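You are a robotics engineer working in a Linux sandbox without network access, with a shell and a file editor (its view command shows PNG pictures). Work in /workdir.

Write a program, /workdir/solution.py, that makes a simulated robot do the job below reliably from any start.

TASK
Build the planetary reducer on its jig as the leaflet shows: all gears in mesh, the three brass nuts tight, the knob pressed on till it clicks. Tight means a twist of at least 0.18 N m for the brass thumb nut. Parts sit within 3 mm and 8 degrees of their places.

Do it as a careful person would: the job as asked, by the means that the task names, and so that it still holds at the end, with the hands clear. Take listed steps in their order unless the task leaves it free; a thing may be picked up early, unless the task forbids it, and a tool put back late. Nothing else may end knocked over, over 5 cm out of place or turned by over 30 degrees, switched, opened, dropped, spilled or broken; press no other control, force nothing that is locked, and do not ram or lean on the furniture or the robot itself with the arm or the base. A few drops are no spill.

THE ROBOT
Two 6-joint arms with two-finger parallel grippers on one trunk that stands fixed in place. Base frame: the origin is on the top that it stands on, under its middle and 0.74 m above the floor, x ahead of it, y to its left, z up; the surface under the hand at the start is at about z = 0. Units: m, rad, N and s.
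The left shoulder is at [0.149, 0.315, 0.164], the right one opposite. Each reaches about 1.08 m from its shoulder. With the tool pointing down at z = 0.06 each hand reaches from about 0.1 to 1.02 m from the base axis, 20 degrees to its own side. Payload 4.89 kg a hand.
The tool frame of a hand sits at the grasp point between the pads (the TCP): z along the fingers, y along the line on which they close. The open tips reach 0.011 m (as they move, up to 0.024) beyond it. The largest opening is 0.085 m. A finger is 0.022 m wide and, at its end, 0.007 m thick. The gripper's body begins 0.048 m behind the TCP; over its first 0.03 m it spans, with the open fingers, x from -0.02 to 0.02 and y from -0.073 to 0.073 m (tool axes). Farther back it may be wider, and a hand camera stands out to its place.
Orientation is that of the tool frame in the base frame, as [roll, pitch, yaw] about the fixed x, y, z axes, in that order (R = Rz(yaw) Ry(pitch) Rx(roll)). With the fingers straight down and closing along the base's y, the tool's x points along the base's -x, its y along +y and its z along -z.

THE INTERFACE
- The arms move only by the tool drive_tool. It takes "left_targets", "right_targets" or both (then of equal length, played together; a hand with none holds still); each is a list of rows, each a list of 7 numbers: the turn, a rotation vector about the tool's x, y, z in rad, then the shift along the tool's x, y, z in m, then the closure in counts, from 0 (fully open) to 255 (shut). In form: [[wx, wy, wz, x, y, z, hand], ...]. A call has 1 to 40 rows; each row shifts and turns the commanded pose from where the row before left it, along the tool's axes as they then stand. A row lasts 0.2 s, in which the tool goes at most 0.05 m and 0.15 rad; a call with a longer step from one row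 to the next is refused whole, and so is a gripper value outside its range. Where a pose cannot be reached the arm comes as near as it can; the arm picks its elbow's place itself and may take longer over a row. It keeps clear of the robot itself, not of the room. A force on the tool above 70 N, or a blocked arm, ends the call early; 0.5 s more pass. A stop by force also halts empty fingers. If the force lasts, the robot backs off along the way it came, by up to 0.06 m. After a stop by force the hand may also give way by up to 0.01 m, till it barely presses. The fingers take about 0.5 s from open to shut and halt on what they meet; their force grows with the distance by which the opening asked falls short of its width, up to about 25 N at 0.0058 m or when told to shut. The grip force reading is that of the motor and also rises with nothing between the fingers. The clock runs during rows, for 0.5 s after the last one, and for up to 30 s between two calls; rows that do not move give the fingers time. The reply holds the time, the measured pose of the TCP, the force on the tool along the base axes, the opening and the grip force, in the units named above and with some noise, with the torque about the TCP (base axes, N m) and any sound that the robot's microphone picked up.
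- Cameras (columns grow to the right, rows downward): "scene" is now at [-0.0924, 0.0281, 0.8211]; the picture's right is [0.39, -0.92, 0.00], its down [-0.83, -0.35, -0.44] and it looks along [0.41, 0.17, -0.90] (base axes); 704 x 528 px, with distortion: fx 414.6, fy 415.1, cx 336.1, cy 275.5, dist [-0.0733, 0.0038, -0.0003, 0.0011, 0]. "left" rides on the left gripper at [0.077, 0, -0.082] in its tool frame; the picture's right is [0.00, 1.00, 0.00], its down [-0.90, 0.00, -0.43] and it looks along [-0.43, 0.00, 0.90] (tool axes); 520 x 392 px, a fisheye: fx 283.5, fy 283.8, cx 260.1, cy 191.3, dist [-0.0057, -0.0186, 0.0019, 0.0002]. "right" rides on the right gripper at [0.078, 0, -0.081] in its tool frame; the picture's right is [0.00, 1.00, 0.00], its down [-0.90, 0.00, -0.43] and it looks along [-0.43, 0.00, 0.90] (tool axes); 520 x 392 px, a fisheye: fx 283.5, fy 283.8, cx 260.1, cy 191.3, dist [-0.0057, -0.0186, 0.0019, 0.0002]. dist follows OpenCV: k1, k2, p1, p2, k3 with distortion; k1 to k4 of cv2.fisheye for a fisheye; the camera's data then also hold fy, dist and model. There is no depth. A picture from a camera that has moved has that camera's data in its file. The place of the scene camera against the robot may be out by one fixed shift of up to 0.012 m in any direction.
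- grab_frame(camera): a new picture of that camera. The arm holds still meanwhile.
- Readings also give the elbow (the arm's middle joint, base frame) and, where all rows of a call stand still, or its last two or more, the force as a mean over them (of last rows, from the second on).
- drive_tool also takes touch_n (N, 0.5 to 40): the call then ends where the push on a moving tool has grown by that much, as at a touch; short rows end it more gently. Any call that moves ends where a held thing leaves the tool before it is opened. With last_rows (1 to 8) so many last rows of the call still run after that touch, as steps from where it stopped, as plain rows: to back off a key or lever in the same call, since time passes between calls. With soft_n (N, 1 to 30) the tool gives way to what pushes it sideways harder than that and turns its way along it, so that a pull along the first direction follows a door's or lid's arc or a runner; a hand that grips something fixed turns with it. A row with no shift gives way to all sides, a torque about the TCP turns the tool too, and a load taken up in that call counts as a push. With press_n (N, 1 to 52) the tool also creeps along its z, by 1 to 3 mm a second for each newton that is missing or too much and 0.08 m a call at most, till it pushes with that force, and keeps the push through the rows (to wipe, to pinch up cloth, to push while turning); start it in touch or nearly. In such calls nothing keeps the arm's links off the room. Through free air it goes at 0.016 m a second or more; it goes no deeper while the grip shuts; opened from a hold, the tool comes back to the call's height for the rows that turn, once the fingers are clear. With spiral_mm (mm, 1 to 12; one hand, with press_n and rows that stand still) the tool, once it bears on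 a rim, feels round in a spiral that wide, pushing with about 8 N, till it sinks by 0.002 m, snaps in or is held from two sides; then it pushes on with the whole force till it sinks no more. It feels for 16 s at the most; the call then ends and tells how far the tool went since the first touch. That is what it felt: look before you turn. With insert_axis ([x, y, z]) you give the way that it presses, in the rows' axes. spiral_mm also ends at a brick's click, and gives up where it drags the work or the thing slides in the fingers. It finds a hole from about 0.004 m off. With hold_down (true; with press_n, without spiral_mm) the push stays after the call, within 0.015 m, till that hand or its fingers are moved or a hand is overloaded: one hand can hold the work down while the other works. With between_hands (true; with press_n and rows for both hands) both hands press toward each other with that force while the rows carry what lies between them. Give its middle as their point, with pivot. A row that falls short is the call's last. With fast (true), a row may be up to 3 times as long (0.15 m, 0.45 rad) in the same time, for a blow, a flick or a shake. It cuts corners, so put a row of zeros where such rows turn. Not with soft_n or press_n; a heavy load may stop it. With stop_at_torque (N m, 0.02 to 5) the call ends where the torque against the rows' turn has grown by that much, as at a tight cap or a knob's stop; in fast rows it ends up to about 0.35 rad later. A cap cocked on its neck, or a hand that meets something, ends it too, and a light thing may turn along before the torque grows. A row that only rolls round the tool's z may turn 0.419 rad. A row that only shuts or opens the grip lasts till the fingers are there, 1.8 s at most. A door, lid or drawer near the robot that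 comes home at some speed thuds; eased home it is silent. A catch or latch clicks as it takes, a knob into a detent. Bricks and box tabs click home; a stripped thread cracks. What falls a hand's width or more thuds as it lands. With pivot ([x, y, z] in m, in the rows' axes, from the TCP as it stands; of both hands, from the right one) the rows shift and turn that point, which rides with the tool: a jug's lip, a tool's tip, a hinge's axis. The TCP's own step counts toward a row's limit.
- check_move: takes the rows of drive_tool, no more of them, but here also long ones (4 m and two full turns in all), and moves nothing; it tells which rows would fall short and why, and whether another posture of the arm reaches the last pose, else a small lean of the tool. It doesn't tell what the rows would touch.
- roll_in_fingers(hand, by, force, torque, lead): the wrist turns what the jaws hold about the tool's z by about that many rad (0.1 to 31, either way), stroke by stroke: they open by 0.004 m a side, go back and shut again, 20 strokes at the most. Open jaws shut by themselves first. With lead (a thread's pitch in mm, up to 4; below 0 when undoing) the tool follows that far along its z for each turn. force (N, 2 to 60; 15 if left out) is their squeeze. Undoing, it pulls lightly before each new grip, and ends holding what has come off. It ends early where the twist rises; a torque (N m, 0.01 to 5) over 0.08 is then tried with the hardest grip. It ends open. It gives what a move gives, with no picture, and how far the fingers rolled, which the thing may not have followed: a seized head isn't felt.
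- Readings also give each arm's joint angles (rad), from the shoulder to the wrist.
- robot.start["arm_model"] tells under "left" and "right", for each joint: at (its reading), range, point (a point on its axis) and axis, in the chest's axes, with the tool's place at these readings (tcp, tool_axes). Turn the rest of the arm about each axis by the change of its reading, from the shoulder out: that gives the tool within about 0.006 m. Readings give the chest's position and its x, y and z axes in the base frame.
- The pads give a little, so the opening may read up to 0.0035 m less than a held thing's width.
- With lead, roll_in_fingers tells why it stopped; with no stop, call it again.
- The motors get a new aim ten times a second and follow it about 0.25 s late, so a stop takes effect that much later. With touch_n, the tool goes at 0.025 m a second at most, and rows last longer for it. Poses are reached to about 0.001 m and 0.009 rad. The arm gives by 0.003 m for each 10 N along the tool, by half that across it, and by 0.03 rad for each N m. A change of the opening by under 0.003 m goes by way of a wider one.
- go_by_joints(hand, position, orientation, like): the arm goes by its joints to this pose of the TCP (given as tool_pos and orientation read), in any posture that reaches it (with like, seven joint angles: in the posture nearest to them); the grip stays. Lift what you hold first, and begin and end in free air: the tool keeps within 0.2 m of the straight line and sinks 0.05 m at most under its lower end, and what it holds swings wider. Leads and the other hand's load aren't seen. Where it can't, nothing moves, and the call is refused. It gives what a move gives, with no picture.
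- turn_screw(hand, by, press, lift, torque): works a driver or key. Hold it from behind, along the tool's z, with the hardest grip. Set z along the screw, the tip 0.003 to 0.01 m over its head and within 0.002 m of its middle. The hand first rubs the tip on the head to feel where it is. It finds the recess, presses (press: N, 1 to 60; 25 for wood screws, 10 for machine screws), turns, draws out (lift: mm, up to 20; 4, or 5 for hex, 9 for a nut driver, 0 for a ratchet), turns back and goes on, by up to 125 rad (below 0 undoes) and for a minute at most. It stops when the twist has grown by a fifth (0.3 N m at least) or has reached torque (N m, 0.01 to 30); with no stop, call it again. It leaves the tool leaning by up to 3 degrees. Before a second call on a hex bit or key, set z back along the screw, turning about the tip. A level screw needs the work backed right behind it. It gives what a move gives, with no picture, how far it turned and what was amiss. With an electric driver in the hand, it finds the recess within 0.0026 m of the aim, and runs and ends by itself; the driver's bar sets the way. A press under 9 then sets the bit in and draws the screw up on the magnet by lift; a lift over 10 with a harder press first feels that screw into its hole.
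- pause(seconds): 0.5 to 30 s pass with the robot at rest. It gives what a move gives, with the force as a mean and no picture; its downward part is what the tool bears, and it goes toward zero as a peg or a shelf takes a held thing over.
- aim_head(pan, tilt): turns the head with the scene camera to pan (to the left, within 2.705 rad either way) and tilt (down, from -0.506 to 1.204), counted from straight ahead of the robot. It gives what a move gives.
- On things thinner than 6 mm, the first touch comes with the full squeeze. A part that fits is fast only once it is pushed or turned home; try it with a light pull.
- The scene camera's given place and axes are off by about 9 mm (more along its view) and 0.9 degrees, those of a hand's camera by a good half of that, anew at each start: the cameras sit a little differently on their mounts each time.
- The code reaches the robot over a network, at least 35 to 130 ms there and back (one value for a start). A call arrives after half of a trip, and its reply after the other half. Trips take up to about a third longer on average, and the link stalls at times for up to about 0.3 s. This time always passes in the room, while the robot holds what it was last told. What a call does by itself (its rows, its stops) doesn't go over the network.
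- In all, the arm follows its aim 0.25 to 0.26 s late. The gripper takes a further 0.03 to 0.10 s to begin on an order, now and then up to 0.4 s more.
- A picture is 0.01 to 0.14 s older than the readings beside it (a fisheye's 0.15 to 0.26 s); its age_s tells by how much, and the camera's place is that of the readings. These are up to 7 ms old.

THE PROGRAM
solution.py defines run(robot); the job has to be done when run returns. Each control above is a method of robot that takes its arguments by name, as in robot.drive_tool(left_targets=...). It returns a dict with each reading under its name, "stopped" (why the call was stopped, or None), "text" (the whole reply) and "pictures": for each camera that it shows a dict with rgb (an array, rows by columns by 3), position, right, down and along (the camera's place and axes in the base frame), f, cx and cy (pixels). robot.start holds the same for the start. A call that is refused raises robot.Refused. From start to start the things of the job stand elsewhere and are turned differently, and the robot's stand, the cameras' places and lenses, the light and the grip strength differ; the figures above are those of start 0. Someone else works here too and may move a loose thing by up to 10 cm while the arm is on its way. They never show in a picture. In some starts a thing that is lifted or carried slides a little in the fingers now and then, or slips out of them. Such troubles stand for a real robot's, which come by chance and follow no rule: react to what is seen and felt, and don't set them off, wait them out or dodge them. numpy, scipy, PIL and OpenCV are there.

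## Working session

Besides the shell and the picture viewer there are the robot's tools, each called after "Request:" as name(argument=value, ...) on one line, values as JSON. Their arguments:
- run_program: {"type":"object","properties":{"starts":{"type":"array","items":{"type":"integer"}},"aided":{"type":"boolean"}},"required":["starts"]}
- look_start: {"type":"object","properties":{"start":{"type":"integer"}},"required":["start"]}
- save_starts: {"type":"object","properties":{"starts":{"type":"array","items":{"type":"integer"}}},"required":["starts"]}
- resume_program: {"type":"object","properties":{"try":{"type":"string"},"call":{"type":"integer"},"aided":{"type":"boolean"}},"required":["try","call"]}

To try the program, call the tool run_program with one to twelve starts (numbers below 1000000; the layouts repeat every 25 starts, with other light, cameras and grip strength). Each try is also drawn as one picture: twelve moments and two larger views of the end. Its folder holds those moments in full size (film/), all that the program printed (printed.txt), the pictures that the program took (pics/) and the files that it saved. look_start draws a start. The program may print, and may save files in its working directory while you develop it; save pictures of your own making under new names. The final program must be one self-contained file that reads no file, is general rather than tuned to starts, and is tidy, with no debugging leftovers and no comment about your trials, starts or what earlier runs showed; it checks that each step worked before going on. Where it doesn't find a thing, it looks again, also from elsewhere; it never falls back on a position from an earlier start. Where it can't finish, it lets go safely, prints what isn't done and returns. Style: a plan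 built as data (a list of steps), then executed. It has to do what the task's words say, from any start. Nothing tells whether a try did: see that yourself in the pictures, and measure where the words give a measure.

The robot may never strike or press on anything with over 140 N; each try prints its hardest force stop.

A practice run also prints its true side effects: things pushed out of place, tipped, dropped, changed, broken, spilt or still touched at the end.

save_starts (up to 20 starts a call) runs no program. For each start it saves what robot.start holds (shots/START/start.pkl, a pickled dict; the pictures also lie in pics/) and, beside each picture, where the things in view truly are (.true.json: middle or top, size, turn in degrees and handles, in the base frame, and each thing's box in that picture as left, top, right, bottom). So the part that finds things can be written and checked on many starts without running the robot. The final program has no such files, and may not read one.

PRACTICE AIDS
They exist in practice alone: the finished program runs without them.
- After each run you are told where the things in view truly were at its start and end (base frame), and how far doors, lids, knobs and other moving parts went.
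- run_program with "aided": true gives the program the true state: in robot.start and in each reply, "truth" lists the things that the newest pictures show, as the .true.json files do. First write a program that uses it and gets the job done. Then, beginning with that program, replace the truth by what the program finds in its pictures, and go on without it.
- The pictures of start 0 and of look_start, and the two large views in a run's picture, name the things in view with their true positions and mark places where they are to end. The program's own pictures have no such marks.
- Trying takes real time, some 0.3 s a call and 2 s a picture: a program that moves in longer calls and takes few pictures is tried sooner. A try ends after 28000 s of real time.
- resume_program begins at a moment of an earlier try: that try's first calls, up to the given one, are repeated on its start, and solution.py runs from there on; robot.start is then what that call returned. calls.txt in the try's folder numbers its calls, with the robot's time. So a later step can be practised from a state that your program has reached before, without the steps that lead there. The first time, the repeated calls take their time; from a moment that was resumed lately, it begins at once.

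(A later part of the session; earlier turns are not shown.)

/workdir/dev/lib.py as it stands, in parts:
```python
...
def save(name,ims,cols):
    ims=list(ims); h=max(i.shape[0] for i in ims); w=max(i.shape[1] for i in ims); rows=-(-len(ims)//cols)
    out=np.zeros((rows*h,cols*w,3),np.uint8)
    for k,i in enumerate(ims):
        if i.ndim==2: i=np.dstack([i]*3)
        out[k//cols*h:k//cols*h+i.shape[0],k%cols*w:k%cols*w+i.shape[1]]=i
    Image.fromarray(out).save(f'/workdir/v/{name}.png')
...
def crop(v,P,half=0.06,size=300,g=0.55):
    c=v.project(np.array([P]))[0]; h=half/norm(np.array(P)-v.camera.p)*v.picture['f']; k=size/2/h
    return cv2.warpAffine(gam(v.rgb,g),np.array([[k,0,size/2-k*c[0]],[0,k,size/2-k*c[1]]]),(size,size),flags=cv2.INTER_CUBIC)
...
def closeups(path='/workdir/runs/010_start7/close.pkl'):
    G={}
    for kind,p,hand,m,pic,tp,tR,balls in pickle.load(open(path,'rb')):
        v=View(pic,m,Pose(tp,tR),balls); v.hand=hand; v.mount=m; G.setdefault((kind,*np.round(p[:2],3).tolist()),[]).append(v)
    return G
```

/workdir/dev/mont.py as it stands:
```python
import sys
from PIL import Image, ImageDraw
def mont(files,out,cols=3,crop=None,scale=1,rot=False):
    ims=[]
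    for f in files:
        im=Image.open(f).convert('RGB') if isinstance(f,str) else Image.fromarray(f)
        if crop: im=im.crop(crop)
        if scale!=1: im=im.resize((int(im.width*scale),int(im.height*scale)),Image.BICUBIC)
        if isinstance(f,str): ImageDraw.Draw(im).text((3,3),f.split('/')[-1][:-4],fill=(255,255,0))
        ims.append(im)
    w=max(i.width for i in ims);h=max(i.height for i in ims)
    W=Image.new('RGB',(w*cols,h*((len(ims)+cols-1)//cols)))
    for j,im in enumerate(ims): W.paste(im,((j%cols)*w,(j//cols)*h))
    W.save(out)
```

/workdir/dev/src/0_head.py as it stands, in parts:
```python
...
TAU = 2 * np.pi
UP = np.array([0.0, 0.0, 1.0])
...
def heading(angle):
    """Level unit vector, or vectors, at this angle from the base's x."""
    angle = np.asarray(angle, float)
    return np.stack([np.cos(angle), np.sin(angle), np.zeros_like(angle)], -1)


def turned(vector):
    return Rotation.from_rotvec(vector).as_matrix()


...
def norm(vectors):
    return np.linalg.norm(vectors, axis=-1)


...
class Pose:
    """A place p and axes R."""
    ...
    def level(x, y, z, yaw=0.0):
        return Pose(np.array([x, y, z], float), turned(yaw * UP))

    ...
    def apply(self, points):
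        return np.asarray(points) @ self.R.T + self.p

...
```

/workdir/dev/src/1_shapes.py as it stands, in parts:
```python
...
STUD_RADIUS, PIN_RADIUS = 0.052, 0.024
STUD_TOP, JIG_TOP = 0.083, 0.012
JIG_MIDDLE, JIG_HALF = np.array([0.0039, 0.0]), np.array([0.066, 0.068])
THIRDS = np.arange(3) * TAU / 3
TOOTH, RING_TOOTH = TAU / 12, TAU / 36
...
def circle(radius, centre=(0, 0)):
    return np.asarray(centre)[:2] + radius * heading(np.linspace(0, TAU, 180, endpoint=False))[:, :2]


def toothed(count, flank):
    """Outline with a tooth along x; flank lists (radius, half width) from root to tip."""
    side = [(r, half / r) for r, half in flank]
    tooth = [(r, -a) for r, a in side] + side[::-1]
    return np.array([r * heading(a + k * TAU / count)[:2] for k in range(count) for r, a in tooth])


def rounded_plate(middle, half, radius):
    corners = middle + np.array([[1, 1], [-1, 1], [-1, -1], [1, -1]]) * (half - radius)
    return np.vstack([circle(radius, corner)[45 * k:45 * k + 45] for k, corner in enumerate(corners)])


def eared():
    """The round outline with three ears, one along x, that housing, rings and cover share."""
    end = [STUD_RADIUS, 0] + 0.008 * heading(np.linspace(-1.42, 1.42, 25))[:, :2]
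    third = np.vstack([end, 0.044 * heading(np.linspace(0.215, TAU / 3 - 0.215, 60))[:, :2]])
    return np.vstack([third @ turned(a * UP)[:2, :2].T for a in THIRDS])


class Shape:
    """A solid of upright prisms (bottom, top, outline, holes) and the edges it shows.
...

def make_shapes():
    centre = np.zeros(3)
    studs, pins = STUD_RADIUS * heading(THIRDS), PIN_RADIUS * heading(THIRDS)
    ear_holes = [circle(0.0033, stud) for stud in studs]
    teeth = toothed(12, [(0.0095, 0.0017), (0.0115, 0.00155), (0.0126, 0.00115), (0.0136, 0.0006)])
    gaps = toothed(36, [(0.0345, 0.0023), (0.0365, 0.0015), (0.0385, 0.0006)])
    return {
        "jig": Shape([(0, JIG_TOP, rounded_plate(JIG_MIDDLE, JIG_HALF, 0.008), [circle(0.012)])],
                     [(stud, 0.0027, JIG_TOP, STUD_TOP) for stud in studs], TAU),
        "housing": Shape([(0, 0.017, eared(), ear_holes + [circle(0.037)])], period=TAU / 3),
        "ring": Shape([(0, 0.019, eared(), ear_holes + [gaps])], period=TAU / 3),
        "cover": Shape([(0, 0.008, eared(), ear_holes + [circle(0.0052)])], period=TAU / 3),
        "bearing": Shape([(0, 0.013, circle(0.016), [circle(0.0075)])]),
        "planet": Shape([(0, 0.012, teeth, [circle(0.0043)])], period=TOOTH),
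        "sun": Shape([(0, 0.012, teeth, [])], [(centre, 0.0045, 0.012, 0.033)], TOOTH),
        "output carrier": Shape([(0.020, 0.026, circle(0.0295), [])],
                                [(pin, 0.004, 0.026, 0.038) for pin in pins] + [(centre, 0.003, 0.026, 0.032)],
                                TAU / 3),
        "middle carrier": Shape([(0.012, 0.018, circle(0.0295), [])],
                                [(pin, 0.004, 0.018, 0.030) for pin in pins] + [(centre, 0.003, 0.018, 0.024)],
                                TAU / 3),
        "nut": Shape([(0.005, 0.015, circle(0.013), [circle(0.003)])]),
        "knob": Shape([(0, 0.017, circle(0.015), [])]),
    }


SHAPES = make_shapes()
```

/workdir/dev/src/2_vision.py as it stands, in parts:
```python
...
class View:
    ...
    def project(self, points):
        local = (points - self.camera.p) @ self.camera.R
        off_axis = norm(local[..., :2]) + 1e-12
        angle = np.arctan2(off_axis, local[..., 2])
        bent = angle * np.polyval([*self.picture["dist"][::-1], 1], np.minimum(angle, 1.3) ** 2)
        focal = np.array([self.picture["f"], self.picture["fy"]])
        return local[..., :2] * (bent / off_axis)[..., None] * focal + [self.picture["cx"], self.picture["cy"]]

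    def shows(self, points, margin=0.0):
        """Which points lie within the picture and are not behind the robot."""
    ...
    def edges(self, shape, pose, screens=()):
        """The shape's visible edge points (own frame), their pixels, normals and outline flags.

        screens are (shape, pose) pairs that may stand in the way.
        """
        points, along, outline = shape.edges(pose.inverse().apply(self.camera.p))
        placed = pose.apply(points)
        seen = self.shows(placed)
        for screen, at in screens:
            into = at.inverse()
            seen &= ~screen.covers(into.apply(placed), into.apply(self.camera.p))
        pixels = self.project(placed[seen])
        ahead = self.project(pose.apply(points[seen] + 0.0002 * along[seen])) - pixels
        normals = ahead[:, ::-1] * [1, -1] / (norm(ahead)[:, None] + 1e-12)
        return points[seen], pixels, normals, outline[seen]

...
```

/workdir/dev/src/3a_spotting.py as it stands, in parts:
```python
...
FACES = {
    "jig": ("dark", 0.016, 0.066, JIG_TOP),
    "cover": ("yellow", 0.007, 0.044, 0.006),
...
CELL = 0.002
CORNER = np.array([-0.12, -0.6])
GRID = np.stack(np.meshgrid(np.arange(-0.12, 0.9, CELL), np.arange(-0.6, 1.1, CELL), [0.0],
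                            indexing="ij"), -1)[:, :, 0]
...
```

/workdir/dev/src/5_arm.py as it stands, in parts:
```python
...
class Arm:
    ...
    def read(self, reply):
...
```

```bash
cd /workdir/dev
python3 - <<'EOF'
s=open('src/1_shapes.py').read()
s=s.replace("STUD_TOP, JIG_TOP = 0.083, 0.012","STUD_TOP, JIG_TOP = 0.085, 0.014\nMAT = 0.002  # the bench's mat hides this much of what stands on it")
s=s.replace("np.linspace(-1.42, 1.42, 25)","np.linspace(-1.38, 1.38, 25)").replace("np.linspace(0.215, TAU / 3 - 0.215, 60)","np.linspace(0.225, TAU / 3 - 0.225, 60)")
a=s.index("def make_shapes")
s=s[:a]+'''def make_shapes():
    centre = np.zeros(3)
    studs, pins = STUD_RADIUS * heading(THIRDS), PIN_RADIUS * heading(THIRDS)
    ear_holes = [circle(0.0033, stud) for stud in studs]
    teeth = toothed(12, [(0.0099, 0.00185), (0.0116, 0.00155), (0.0133, 0.0008)])
    gaps = toothed(36, [(0.0345, 0.00223), (0.038, 0.00076)]) @ turned(RING_TOOTH / 2 * UP)[:2, :2]

    def carrier(disc, below):
        top = disc + 0.0052
        posts = [(pin, 0.0039, top, top + 0.0098) for pin in pins] + [(centre, 0.0026, top, top + 0.006)]
        return Shape([(disc, top, circle(0.0292), []), (0, disc, below, [])], posts, TAU / 3)

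    return {
        "jig": Shape([(0, JIG_TOP, rounded_plate(JIG_MIDDLE, JIG_HALF, 0.008), [circle(0.012)])],
                     [(stud, 0.0027, JIG_TOP, STUD_TOP) for stud in studs], TAU),
        "housing": Shape([(0, 0.017, eared(), ear_holes + [circle(0.037)]), (0, 0.005, circle(0.04), [circle(0.0104)]),
                          (0, 0.0102, circle(0.0209), [circle(0.0163)])], period=TAU / 3),
        "ring": Shape([(0, 0.019, eared(), ear_holes + [gaps])], period=TAU / 3),
        "cover": Shape([(0, 0.008, eared(), ear_holes + [circle(0.0055)])], period=TAU / 3),
        "bearing": Shape([(0, 0.013, circle(0.016), [circle(0.0075)]),
                          (0.013, 0.01301, circle(0.0134), [circle(0.0101)])]),
        "planet": Shape([(0, 0.012, teeth, [circle(0.0041)])], period=TOOTH),
        "sun": Shape([(0, 0.012, teeth, [])], [(centre, 0.005, 0.012, 0.023), (centre, 0.0039, 0.023, 0.0322)], TOOTH),
        "output carrier": carrier(0.022, circle(0.0074)),
        "middle carrier": carrier(0.0138, teeth),
        "nut": Shape([(0.0058, 0.0153, circle(0.0128), [circle(0.0031)]), (0, 0.0058, circle(0.006), [])]),
        "knob": Shape([(0, 0.0155, circle(0.0149), []), (0.0155, 0.017, circle(0.0135), [])]),
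    }


SHAPES = make_shapes()
'''
open('src/1_shapes.py','w').write(s)
s=open('src/2_vision.py').read()
s=s.replace('''        placed = pose.apply(points)
        seen = self.shows(placed)
''','''        points[:, 2] += np.maximum(MAT - pose.apply(points)[:, 2], 0)
        placed = pose.apply(points)
        seen = self.shows(placed)
''')
open('src/2_vision.py','w').write(s)
s=open('src/3a_spotting.py').read()
s=s.replace("np.arange(-0.6, 1.1, CELL), [0.0],","np.arange(-0.6, 1.1, CELL), [MAT],").replace('"jig": ("dark", 0.016, 0.066, JIG_TOP)','"jig": ("dark", 0.016, 0.066, 0.012)')
open('src/3a_spotting.py','w').write(s)
EOF
cat > /tmp/t.py <<'EOF'
import sys; sys.path.insert(0,'/workdir/dev')
from lib import *
G=closeups(); ims=[]
for k,vs in G.items():
    if k[0]=='middle carrier':
        S=SHAPES[k[0]]; P=Pose.level(0.3573,-0.3043,-0.002,np.radians(-1.3)); MAT=0
        for v in (vs[-1],vs[-2]):
            c=np.array([k[1],k[2],0.006]); im=crop(v,c,0.03,size=600,g=0.45); im2=im.copy(); p0=v.project(c[None])[0]; kk=300/(0.03/norm(c-v.camera.p)*v.picture['f'])
            for q in v.project(P.apply(0.0133*heading(np.arange(12)*TOOTH)+0.002*UP)): cv2.circle(im2,tuple(np.round((q-p0)*kk+300).astype(int)),3,(255,0,0),-1)
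            ims.append(np.vstack([im[120:330],im2[120:330]]))
save('a',ims,2)
EOF
python3 /tmp/t.py
```

```text
(no output)
```

View /workdir/v/a.png

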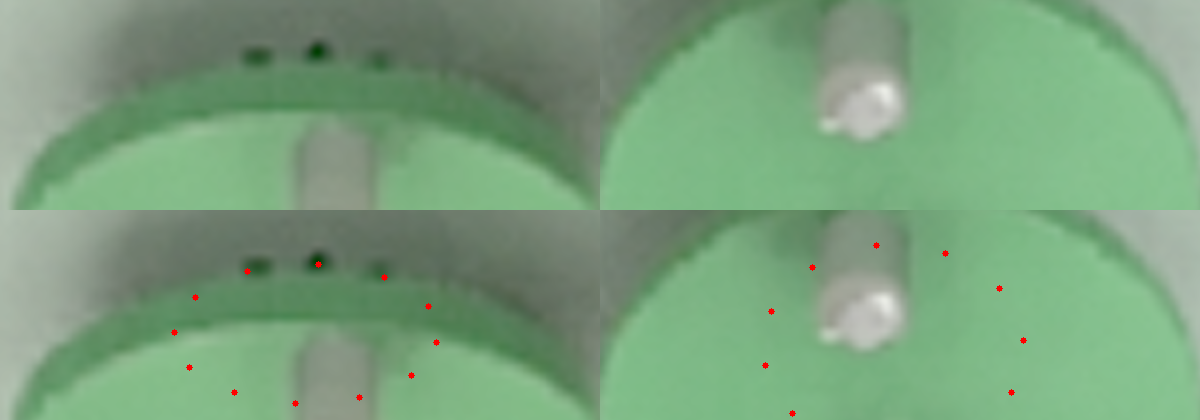

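```bash
cd /workdir; ls -la dev dev/src; wc -l dev/src/*.py
```

```text
dev:
total 84
drwxr-xr-x 3 agent agent 4096 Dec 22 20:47 .
drwxr-xr-x 8 agent agent 4096 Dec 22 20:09 ..
-rw-r--r-- 1 agent agent 1803 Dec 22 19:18 ba0.py
-rw-r--r-- 1 agent agent 2157 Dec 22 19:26 base.py
-rwxr-xr-x 1 agent agent  149 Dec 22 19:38 build.sh
-rw-r--r-- 1 agent agent  293 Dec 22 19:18 cal0.pkl
-rw-r--r-- 1 agent agent 2024 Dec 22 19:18 cam.py
-rw-r--r-- 1 agent agent  980 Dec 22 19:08 e1.py
-rw-r--r-- 1 agent agent 1900 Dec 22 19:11 e2.py
-rw-r--r-- 1 agent agent 1235 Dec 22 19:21 e3.py
-rw-r--r-- 1 agent agent 2444 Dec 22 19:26 e4.py
-rw-r--r-- 1 agent agent 6936 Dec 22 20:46 lib.py
-rw-r--r-- 1 agent agent  196 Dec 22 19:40 m0r.pkl
-rw-r--r-- 1 agent agent 1478 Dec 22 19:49 mock.py
-rw-r--r-- 1 agent agent  671 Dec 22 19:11 mont.py
-rw-r--r-- 1 agent agent  671 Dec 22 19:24 plot.py
drwxr-xr-x 2 agent agent 4096 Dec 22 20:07 src
-rw-r--r-- 1 agent agent  815 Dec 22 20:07 t_close.py
-rw-r--r-- 1 agent agent  927 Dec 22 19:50 t_collect.py
-rw-r--r-- 1 agent agent 3085 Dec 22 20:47 tn.py

dev/src:
total 72
drwxr-xr-x 2 agent agent 4096 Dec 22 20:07 .
drwxr-xr-x 3 agent agent 4096 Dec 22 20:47 ..
-rw-r--r-- 1 agent agent 3115 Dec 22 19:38 0_head.py
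-rw-r--r-- 1 agent agent 7138 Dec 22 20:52 1_shapes.py
-rw-r--r-- 1 agent agent 7555 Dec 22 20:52 2_vision.py
-rw-r--r-- 1 agent agent 6714 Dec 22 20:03 3_robot.py
-rw-r--r-- 1 agent agent 6977 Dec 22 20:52 3a_spotting.py
-rw-r--r-- 1 agent agent 6219 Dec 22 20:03 4_bench.py
-rw-r--r-- 1 agent agent 8573 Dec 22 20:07 5_arm.py
-rw-r--r-- 1 agent agent 5314 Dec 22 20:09 6_scout.py
  105 dev/src/0_head.py
  134 dev/src/1_shapes.py
  154 dev/src/2_vision.py
  130 dev/src/3_robot.py
  131 dev/src/3a_spotting.py
  124 dev/src/4_bench.py
  181 dev/src/5_arm.py
   95 dev/src/6_scout.py
 1054 total
```

```bash
cd /workdir; cat dev/src/0_head.py dev/src/1_shapes.py dev/src/2_vision.py
```

```text
"""Builds the planetary reducer on its jig, in the leaflet's order.

The hand cameras survey the bench and are calibrated on the jig.  Every part is
located by fitting its outline to a close picture, measured again in the fingers
and put in under force guard.  Its height and a last picture show whether it sits.
Units are m, rad and N; places are in the base frame unless a name says otherwise.
"""
from collections import namedtuple
from dataclasses import dataclass
from functools import lru_cache

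import cv2
import numpy as np
from scipy.optimize import least_squares
from scipy.spatial.transform import Rotation

TAU = 2 * np.pi
UP = np.array([0.0, 0.0, 1.0])


class Trouble(Exception):
    """Something did not go as planned; the step may be tried again."""


class Blocked(Trouble):
    """A move has no clear way, or was stopped on it."""


class Slipped(Trouble):
    """The part is no longer in the fingers."""


# ---------------------------------------------------------------- geometry

def wrap(angle, period=TAU):
    return (angle + period / 2) % period - period / 2


def heading(angle):
    """Level unit vector, or vectors, at this angle from the base's x."""
    angle = np.asarray(angle, float)
    return np.stack([np.cos(angle), np.sin(angle), np.zeros_like(angle)], -1)


def turned(vector):
    return Rotation.from_rotvec(vector).as_matrix()


def pointing_down(yaw, lean=0.0):
    """Tool axes with the camera looking toward yaw and the fingers leaning that way."""
    return turned(yaw * UP) @ turned([0, -lean, 0]) @ np.diag([-1.0, 1.0, -1.0])


def norm(vectors):
    return np.linalg.norm(vectors, axis=-1)


@dataclass
class Pose:
    """A place p and axes R."""
    p: np.ndarray
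    R: np.ndarray

    @staticmethod
    def level(x, y, z, yaw=0.0):
        return Pose(np.array([x, y, z], float), turned(yaw * UP))

    @property
    def yaw(self):
        return np.arctan2(self.R[1, 0], self.R[0, 0])

    @property
    def tilt(self):
        return np.arccos(min(1.0, abs(self.R[2, 2])))

    def __matmul__(self, other):
        return Pose(self.p + self.R @ other.p, self.R @ other.R)

    def inverse(self):
        return Pose(-self.R.T @ self.p, self.R.T)

    def apply(self, points):
        return np.asarray(points) @ self.R.T + self.p

    def shifted(self, by):
        return Pose(self.p + by, self.R)

    def at_height(self, z):
        return self.shifted((z - self.p[2]) * UP)

    def spun(self, angle, about=None):
        """Turned about the upright line through a point, or through its own place."""
        about = self.p if about is None else about
        spin = turned(angle * UP)
        return Pose(about + spin @ (self.p - about), spin @ self.R)


def line(start, end, step=0.03, turn=0.13):
    """Evenly spaced poses on the straight way to end, without start."""
    spin = Rotation.from_matrix(start.R.T @ end.R).as_rotvec()
    count = int(np.ceil(max(norm(end.p - start.p) / step, norm(spin) / turn, 1e-9)))
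    return [Pose(start.p + (end.p - start.p) * s, start.R @ turned(spin * s))
            for s in np.arange(1, count + 1) / count]


# ---------------------------------------------------------------- the kit

STUD_RADIUS, PIN_RADIUS = 0.052, 0.024
STUD_TOP, JIG_TOP = 0.085, 0.014
MAT = 0.002  # the bench's mat hides this much of what stands on it
JIG_MIDDLE, JIG_HALF = np.array([0.0039, 0.0]), np.array([0.066, 0.068])
THIRDS = np.arange(3) * TAU / 3
TOOTH, RING_TOOTH = TAU / 12, TAU / 36


def resampled(polygon, spacing=0.0008):
    closed = np.vstack([polygon, polygon[:1]])
    run = np.concatenate([[0], np.cumsum(norm(np.diff(closed, axis=0)))])
    at = np.linspace(0, run[-1], int(run[-1] / spacing), endpoint=False)
    return np.stack([np.interp(at, run, closed[:, i]) for i in (0, 1)], -1)


def circle(radius, centre=(0, 0)):
    return np.asarray(centre)[:2] + radius * heading(np.linspace(0, TAU, 180, endpoint=False))[:, :2]


def toothed(count, flank):
    """Outline with a tooth along x; flank lists (radius, half width) from root to tip."""
    side = [(r, half / r) for r, half in flank]
    tooth = [(r, -a) for r, a in side] + side[::-1]
    return np.array([r * heading(a + k * TAU / count)[:2] for k in range(count) for r, a in tooth])


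def rounded_plate(middle, half, radius):
    corners = middle + np.array([[1, 1], [-1, 1], [-1, -1], [1, -1]]) * (half - radius)
    return np.vstack([circle(radius, corner)[45 * k:45 * k + 45] for k, corner in enumerate(corners)])


def eared():
    """The round outline with three ears, one along x, that housing, rings and cover share."""
    end = [STUD_RADIUS, 0] + 0.008 * heading(np.linspace(-1.38, 1.38, 25))[:, :2]
    third = np.vstack([end, 0.044 * heading(np.linspace(0.225, TAU / 3 - 0.225, 60))[:, :2]])
    return np.vstack([third @ turned(a * UP)[:2, :2].T for a in THIRDS])


class Shape:
    """A solid of upright prisms (bottom, top, outline, holes) and the edges it shows.

    posts are round prisms (centre, radius, bottom, top) whose sides count as edges too.
    period is the turn after which the solid looks the same; 0 for a round one.
    """
    CELL = 0.00025

    def __init__(self, prisms, posts=(), period=0.0):
        self.posts, self.period = posts, period
        prisms = list(prisms) + [(z0, z1, circle(r, c), []) for c, r, z0, z1 in posts]
        self.height = max(prism[1] for prism in prisms)
        self.radius = max(norm(prism[2]).max() for prism in prisms)
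        self.middle = int(self.radius / self.CELL) + 4
        size = (2 * self.middle + 1,) * 2
        self.floor, self.roof = np.full(size, np.inf), np.full(size, -np.inf)
        rims = []
        for z0, z1, outline, holes in prisms:
            contours = [outline] + [hole[::-1] for hole in holes]
            cells = [np.round((c / self.CELL + self.middle) * 16).astype(np.int32) for c in contours]
            inside = cv2.fillPoly(np.zeros(size, np.uint8), cells, 1, shift=4) > 0
            self.floor[inside] = np.minimum(self.floor[inside], z0)
            self.roof[inside] = np.maximum(self.roof[inside], z1)
            for contour in contours:
                points = resampled(contour, 0.0006 + self.radius / 80)
                along = np.roll(points, -1, 0) - np.roll(points, 1, 0)
                along /= norm(along)[:, None]
                for z, other in ((z1, z0), (z0, z1)):
                    rims.append(np.column_stack([points, np.full(len(points), z), along,
                                                 np.full(len(points), other - z)]))
        self.rims = np.vstack(rims)

    def covers(self, points, eye):
        """Which points the solid hides from the eye (both in its own frame)."""
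        rays = eye - points
        reach = np.minimum((self.height - points[:, 2]) / np.maximum(rays[:, 2], 1e-6), 1.0)
        shares = np.linspace(0.01, 1, 12 + int(self.height / 0.003))[:, None, None]
        way = points + shares * rays * reach[:, None]
        cells = np.clip(np.round(way[..., :2] / self.CELL).astype(int) + self.middle, 0, 2 * self.middle)
        column, row, z = cells[..., 0], cells[..., 1], way[..., 2]
        return ((self.floor[row, column] < z) & (z < self.roof[row, column] - 1e-5)).any(0)

    def edges(self, eye):
        """Points and directions of the edges seen from the eye, and which are outlines."""
        points, wall = self.rims[:, :3], self.rims[:, 5]
        along = np.column_stack([self.rims[:, 3:5], np.zeros(len(wall))])
        outward = np.cross(along, UP)
        rays = eye - points
        wall_seen = (outward * rays).sum(1) * np.abs(wall) / (rays * rays).sum(1)
        outline = (wall_seen < 0) == (wall < 0)
        keep = outline | (wall_seen > 0.014)
        found = [(points[keep], along[keep], outward[keep], outline[keep])]
        for centre, radius, z0, z1 in self.posts:
            across = np.cross(eye - centre, UP)
            across /= norm(across) + 1e-9
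            axis = centre + np.arange(z0 + 0.001, z1 - 0.001, 0.001)[:, None] * UP
            ones = np.ones((len(axis), 1))
            found += [(axis + radius * out, ones * UP, ones * out, ones[:, 0] > 0) for out in (across, -across)]
        points, along, outward, outline = (np.concatenate(column) for column in zip(*found))
        seen = ~self.covers(points + 0.0004 * outward, eye)
        return points[seen], along[seen], outline[seen]


def make_shapes():
    centre = np.zeros(3)
    studs, pins = STUD_RADIUS * heading(THIRDS), PIN_RADIUS * heading(THIRDS)
    ear_holes = [circle(0.0033, stud) for stud in studs]
    teeth = toothed(12, [(0.0099, 0.00185), (0.0116, 0.00155), (0.0133, 0.0008)])
    gaps = toothed(36, [(0.0345, 0.00223), (0.038, 0.00076)]) @ turned(RING_TOOTH / 2 * UP)[:2, :2]

    def carrier(disc, below):
        top = disc + 0.0052
        posts = [(pin, 0.0039, top, top + 0.0098) for pin in pins] + [(centre, 0.0026, top, top + 0.006)]
        return Shape([(disc, top, circle(0.0292), []), (0, disc, below, [])], posts, TAU / 3)

    return {
        "jig": Shape([(0, JIG_TOP, rounded_plate(JIG_MIDDLE, JIG_HALF, 0.008), [circle(0.012)])],
                     [(stud, 0.0027, JIG_TOP, STUD_TOP) for stud in studs], TAU),
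        "housing": Shape([(0, 0.017, eared(), ear_holes + [circle(0.037)]), (0, 0.005, circle(0.04), [circle(0.0104)]),
                          (0, 0.0102, circle(0.0209), [circle(0.0163)])], period=TAU / 3),
        "ring": Shape([(0, 0.019, eared(), ear_holes + [gaps])], period=TAU / 3),
        "cover": Shape([(0, 0.008, eared(), ear_holes + [circle(0.0055)])], period=TAU / 3),
        "bearing": Shape([(0, 0.013, circle(0.016), [circle(0.0075)]),
                          (0.013, 0.01301, circle(0.0134), [circle(0.0101)])]),
        "planet": Shape([(0, 0.012, teeth, [circle(0.0041)])], period=TOOTH),
        "sun": Shape([(0, 0.012, teeth, [])], [(centre, 0.005, 0.012, 0.023), (centre, 0.0039, 0.023, 0.0322)], TOOTH),
        "output carrier": carrier(0.022, circle(0.0074)),
        "middle carrier": carrier(0.0138, teeth),
        "nut": Shape([(0.0058, 0.0153, circle(0.0128), [circle(0.0031)]), (0, 0.0058, circle(0.006), [])]),
        "knob": Shape([(0, 0.0155, circle(0.0149), []), (0.0155, 0.017, circle(0.0135), [])]),
    }


SHAPES = make_shapes()
# ---------------------------------------------------------------- pictures

def in_sight(eye, points, balls, margin=0.0):
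    """Which points no ball hides from the eye; margin widens the balls by that angle."""
    rays, centres = points - eye, balls[:, :3] - eye
    length = norm(rays)[:, None]
    ahead = np.clip(rays @ centres.T / length, 0, None)
    miss = (centres * centres).sum(1) - ahead ** 2 - (balls[:, 3] + margin * ahead) ** 2
    return ~((miss < 0) & (ahead < length) & (norm(centres) > 0.06)).any(1)


class View:
    """A hand camera's picture.  mount corrects the camera's given place (shift, turn)."""

    def __init__(self, picture, mount, tool, balls):
        self.picture, self.tool, self.balls = picture, tool, balls
        self.rgb = picture["rgb"].astype(np.float32)
        self.tone = cv2.GaussianBlur(np.sqrt(self.rgb + 6), (0, 0), 0.6)
        axes = np.array([picture["right"], picture["down"], picture["along"]], float).T
        self.given = Pose(np.array(picture["position"], float), Rotation.from_matrix(axes).as_matrix())
        self.set_mount(mount)

    def set_mount(self, mount):
        self.camera = self.given @ Pose(mount[:3], turned(mount[3:]))

    def project(self, points):
        local = (points - self.camera.p) @ self.camera.R
        off_axis = norm(local[..., :2]) + 1e-12
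        angle = np.arctan2(off_axis, local[..., 2])
        bent = angle * np.polyval([*self.picture["dist"][::-1], 1], np.minimum(angle, 1.3) ** 2)
        focal = np.array([self.picture["f"], self.picture["fy"]])
        return local[..., :2] * (bent / off_axis)[..., None] * focal + [self.picture["cx"], self.picture["cy"]]

    def shows(self, points, margin=0.0):
        """Which points lie within the picture and are not behind the robot."""
        pixels = self.project(points)
        size = np.array(self.rgb.shape[1::-1])
        seen = (((pixels > 4) & (pixels < size - 5)).all(-1)
                & (norm(pixels - size / 2) < 0.54 * size[0]))
        seen[seen] = in_sight(self.camera.p, points[seen], self.balls, margin)
        return seen

    def sample(self, image, pixels):
        pixels = pixels.astype(np.float32)
        return cv2.remap(image, pixels[..., 0], pixels[..., 1], cv2.INTER_LINEAR)

    def contrast(self, pixels, normals):
        """How sharply the colour changes across an edge at these pixels."""
        return norm(self.sample(self.tone, pixels + 0.75 * normals)
                    - self.sample(self.tone, pixels - 0.75 * normals))

    def edges(self, shape, pose, screens=()):
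        """The shape's visible edge points (own frame), their pixels, normals and outline flags.

        screens are (shape, pose) pairs that may stand in the way.
        """
        points, along, outline = shape.edges(pose.inverse().apply(self.camera.p))
        points[:, 2] += np.maximum(MAT - pose.apply(points)[:, 2], 0)
        placed = pose.apply(points)
        seen = self.shows(placed)
        for screen, at in screens:
            into = at.inverse()
            seen &= ~screen.covers(into.apply(placed), into.apply(self.camera.p))
        pixels = self.project(placed[seen])
        ahead = self.project(pose.apply(points[seen] + 0.0002 * along[seen])) - pixels
        normals = ahead[:, ::-1] * [1, -1] / (norm(ahead)[:, None] + 1e-12)
        return points[seen], pixels, normals, outline[seen]

    def trace(self, shape, pose, span, screens=()):
        """For each visible edge point, the sharpest edge within span pixels and its weight."""
        points, pixels, normals, outline = self.edges(shape, pose, screens)
        if len(points) < 12:
            raise Trouble("the part is hidden from the camera")
        offsets = np.arange(-span - 0.5, span + 0.51, 0.5)
        sharp = self.contrast(pixels[:, None] + offsets[:, None] * normals[:, None], normals[:, None])
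        before, peak, after = sharp[:, :-2], sharp[:, 1:-1], sharp[:, 2:]
        merit = np.where((peak >= before) & (peak > after), peak, 0) * np.exp(-(offsets[1:-1] / span) ** 2)
        best = np.arange(len(points)), merit.argmax(1)
        bend = np.minimum(before[best] - 2 * peak[best] + after[best], -1e-6)
        offset = offsets[1:-1][best[1]] + np.clip(0.25 * (before[best] - after[best]) / bend, -0.25, 0.25)
        weight = np.clip((peak[best] - FAINT_EDGE) / FAINT_EDGE, 0, 1) * (merit[best] > 0)
        return Trace(points, pixels + offset[:, None] * normals, normals, offset, weight, outline)


FAINT_EDGE = 0.2
Trace = namedtuple("Trace", "points pixels normals offset weight outline")
Fit = namedtuple("Fit", "pose support")


def search(view, shape, pose, span, turn=None, screens=()):
    """The level shift within span, and the turn, that put the shape's outline on edges."""
    step = 1.3 * norm(pose.p - view.camera.p) / view.picture["f"]
    grid = np.arange(-np.ceil(span / step), np.ceil(span / step) + 1) * step
    shifts = np.array([(x, y, 0) for x in grid for y in grid])
    turn = shape.period / 2 if turn is None else turn
    best, best_score = pose, -1
    for angle in np.linspace(-turn, turn, 1 + 2 * int(np.ceil(turn * shape.radius / step / 1.6))):
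        trial = pose.spun(angle)
        points, _, normals, outline = view.edges(shape, trial, screens)
        pick = np.flatnonzero(outline)[::1 + outline.sum() // 150]
        if len(pick) < 12:
            continue
        sharp = view.contrast(view.project(trial.apply(points[pick]) + shifts[:, None]), normals[pick])
        scores = (sharp / (sharp + 4 * FAINT_EDGE)).mean(1)
        if scores.max() > best_score:
            best, best_score = trial.shifted(shifts[scores.argmax()]), scores.max()
    return best


def fit(views, shape, pose, freedom, screens=(), mount=None, spans=(3, 2, 1.5, 1.5)):
    """Refines a pose on the edges in the views.

    freedom is how far it is likely off: three shifts and three turns, in the base's axes.
    With mount, that camera correction is refined too, in place.
    """
    scale = np.concatenate([freedom, np.zeros(6) if mount is None else [0.01] * 3 + [0.015] * 3])
    free = scale > 0
    first_mount = None if mount is None else mount.copy()

    def settle(values):
        change = np.zeros(12)
        change[free] = values * scale[free]
        if mount is not None:
            mount[:] = first_mount + change[6:]
            for view in views:
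                view.set_mount(mount)
        return Pose(pose.p + change[:3], turned(change[3:6]) @ pose.R)

    def misses(values):
        placed = settle(values)
        gaps = [((view.project(placed.apply(t.points)) - t.pixels) * t.normals).sum(1)
                for view, t in zip(views, traces)]
        gaps = np.concatenate(gaps)
        return np.concatenate([trust * np.sign(gaps) * np.sqrt(np.log1p((gaps / 0.5) ** 2)), values])

    values = np.zeros(free.sum())
    for span in spans:
        placed = settle(values)
        traces = [view.trace(shape, placed, span, screens) for view in views]
        trust = 0.5 * np.sqrt(np.concatenate([t.weight * np.where(t.outline, 1, 0.4) for t in traces]))
        values = least_squares(misses, values, max_nfev=10, ftol=1e-4).x
    placed = settle(values)
    return Fit(placed, min(support(view, shape, placed, screens) for view in views))


def support(view, shape, pose, screens=()):
    """The share of the shape's outline that the picture bears out."""
    trace = view.trace(shape, pose, 1.5, screens)
    return np.mean((trace.weight * (np.abs(trace.offset) < 0.9))[trace.outline])


ON_BENCH = np.array([0.003, 0.003, 0, 0, 0, 0.1])
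```

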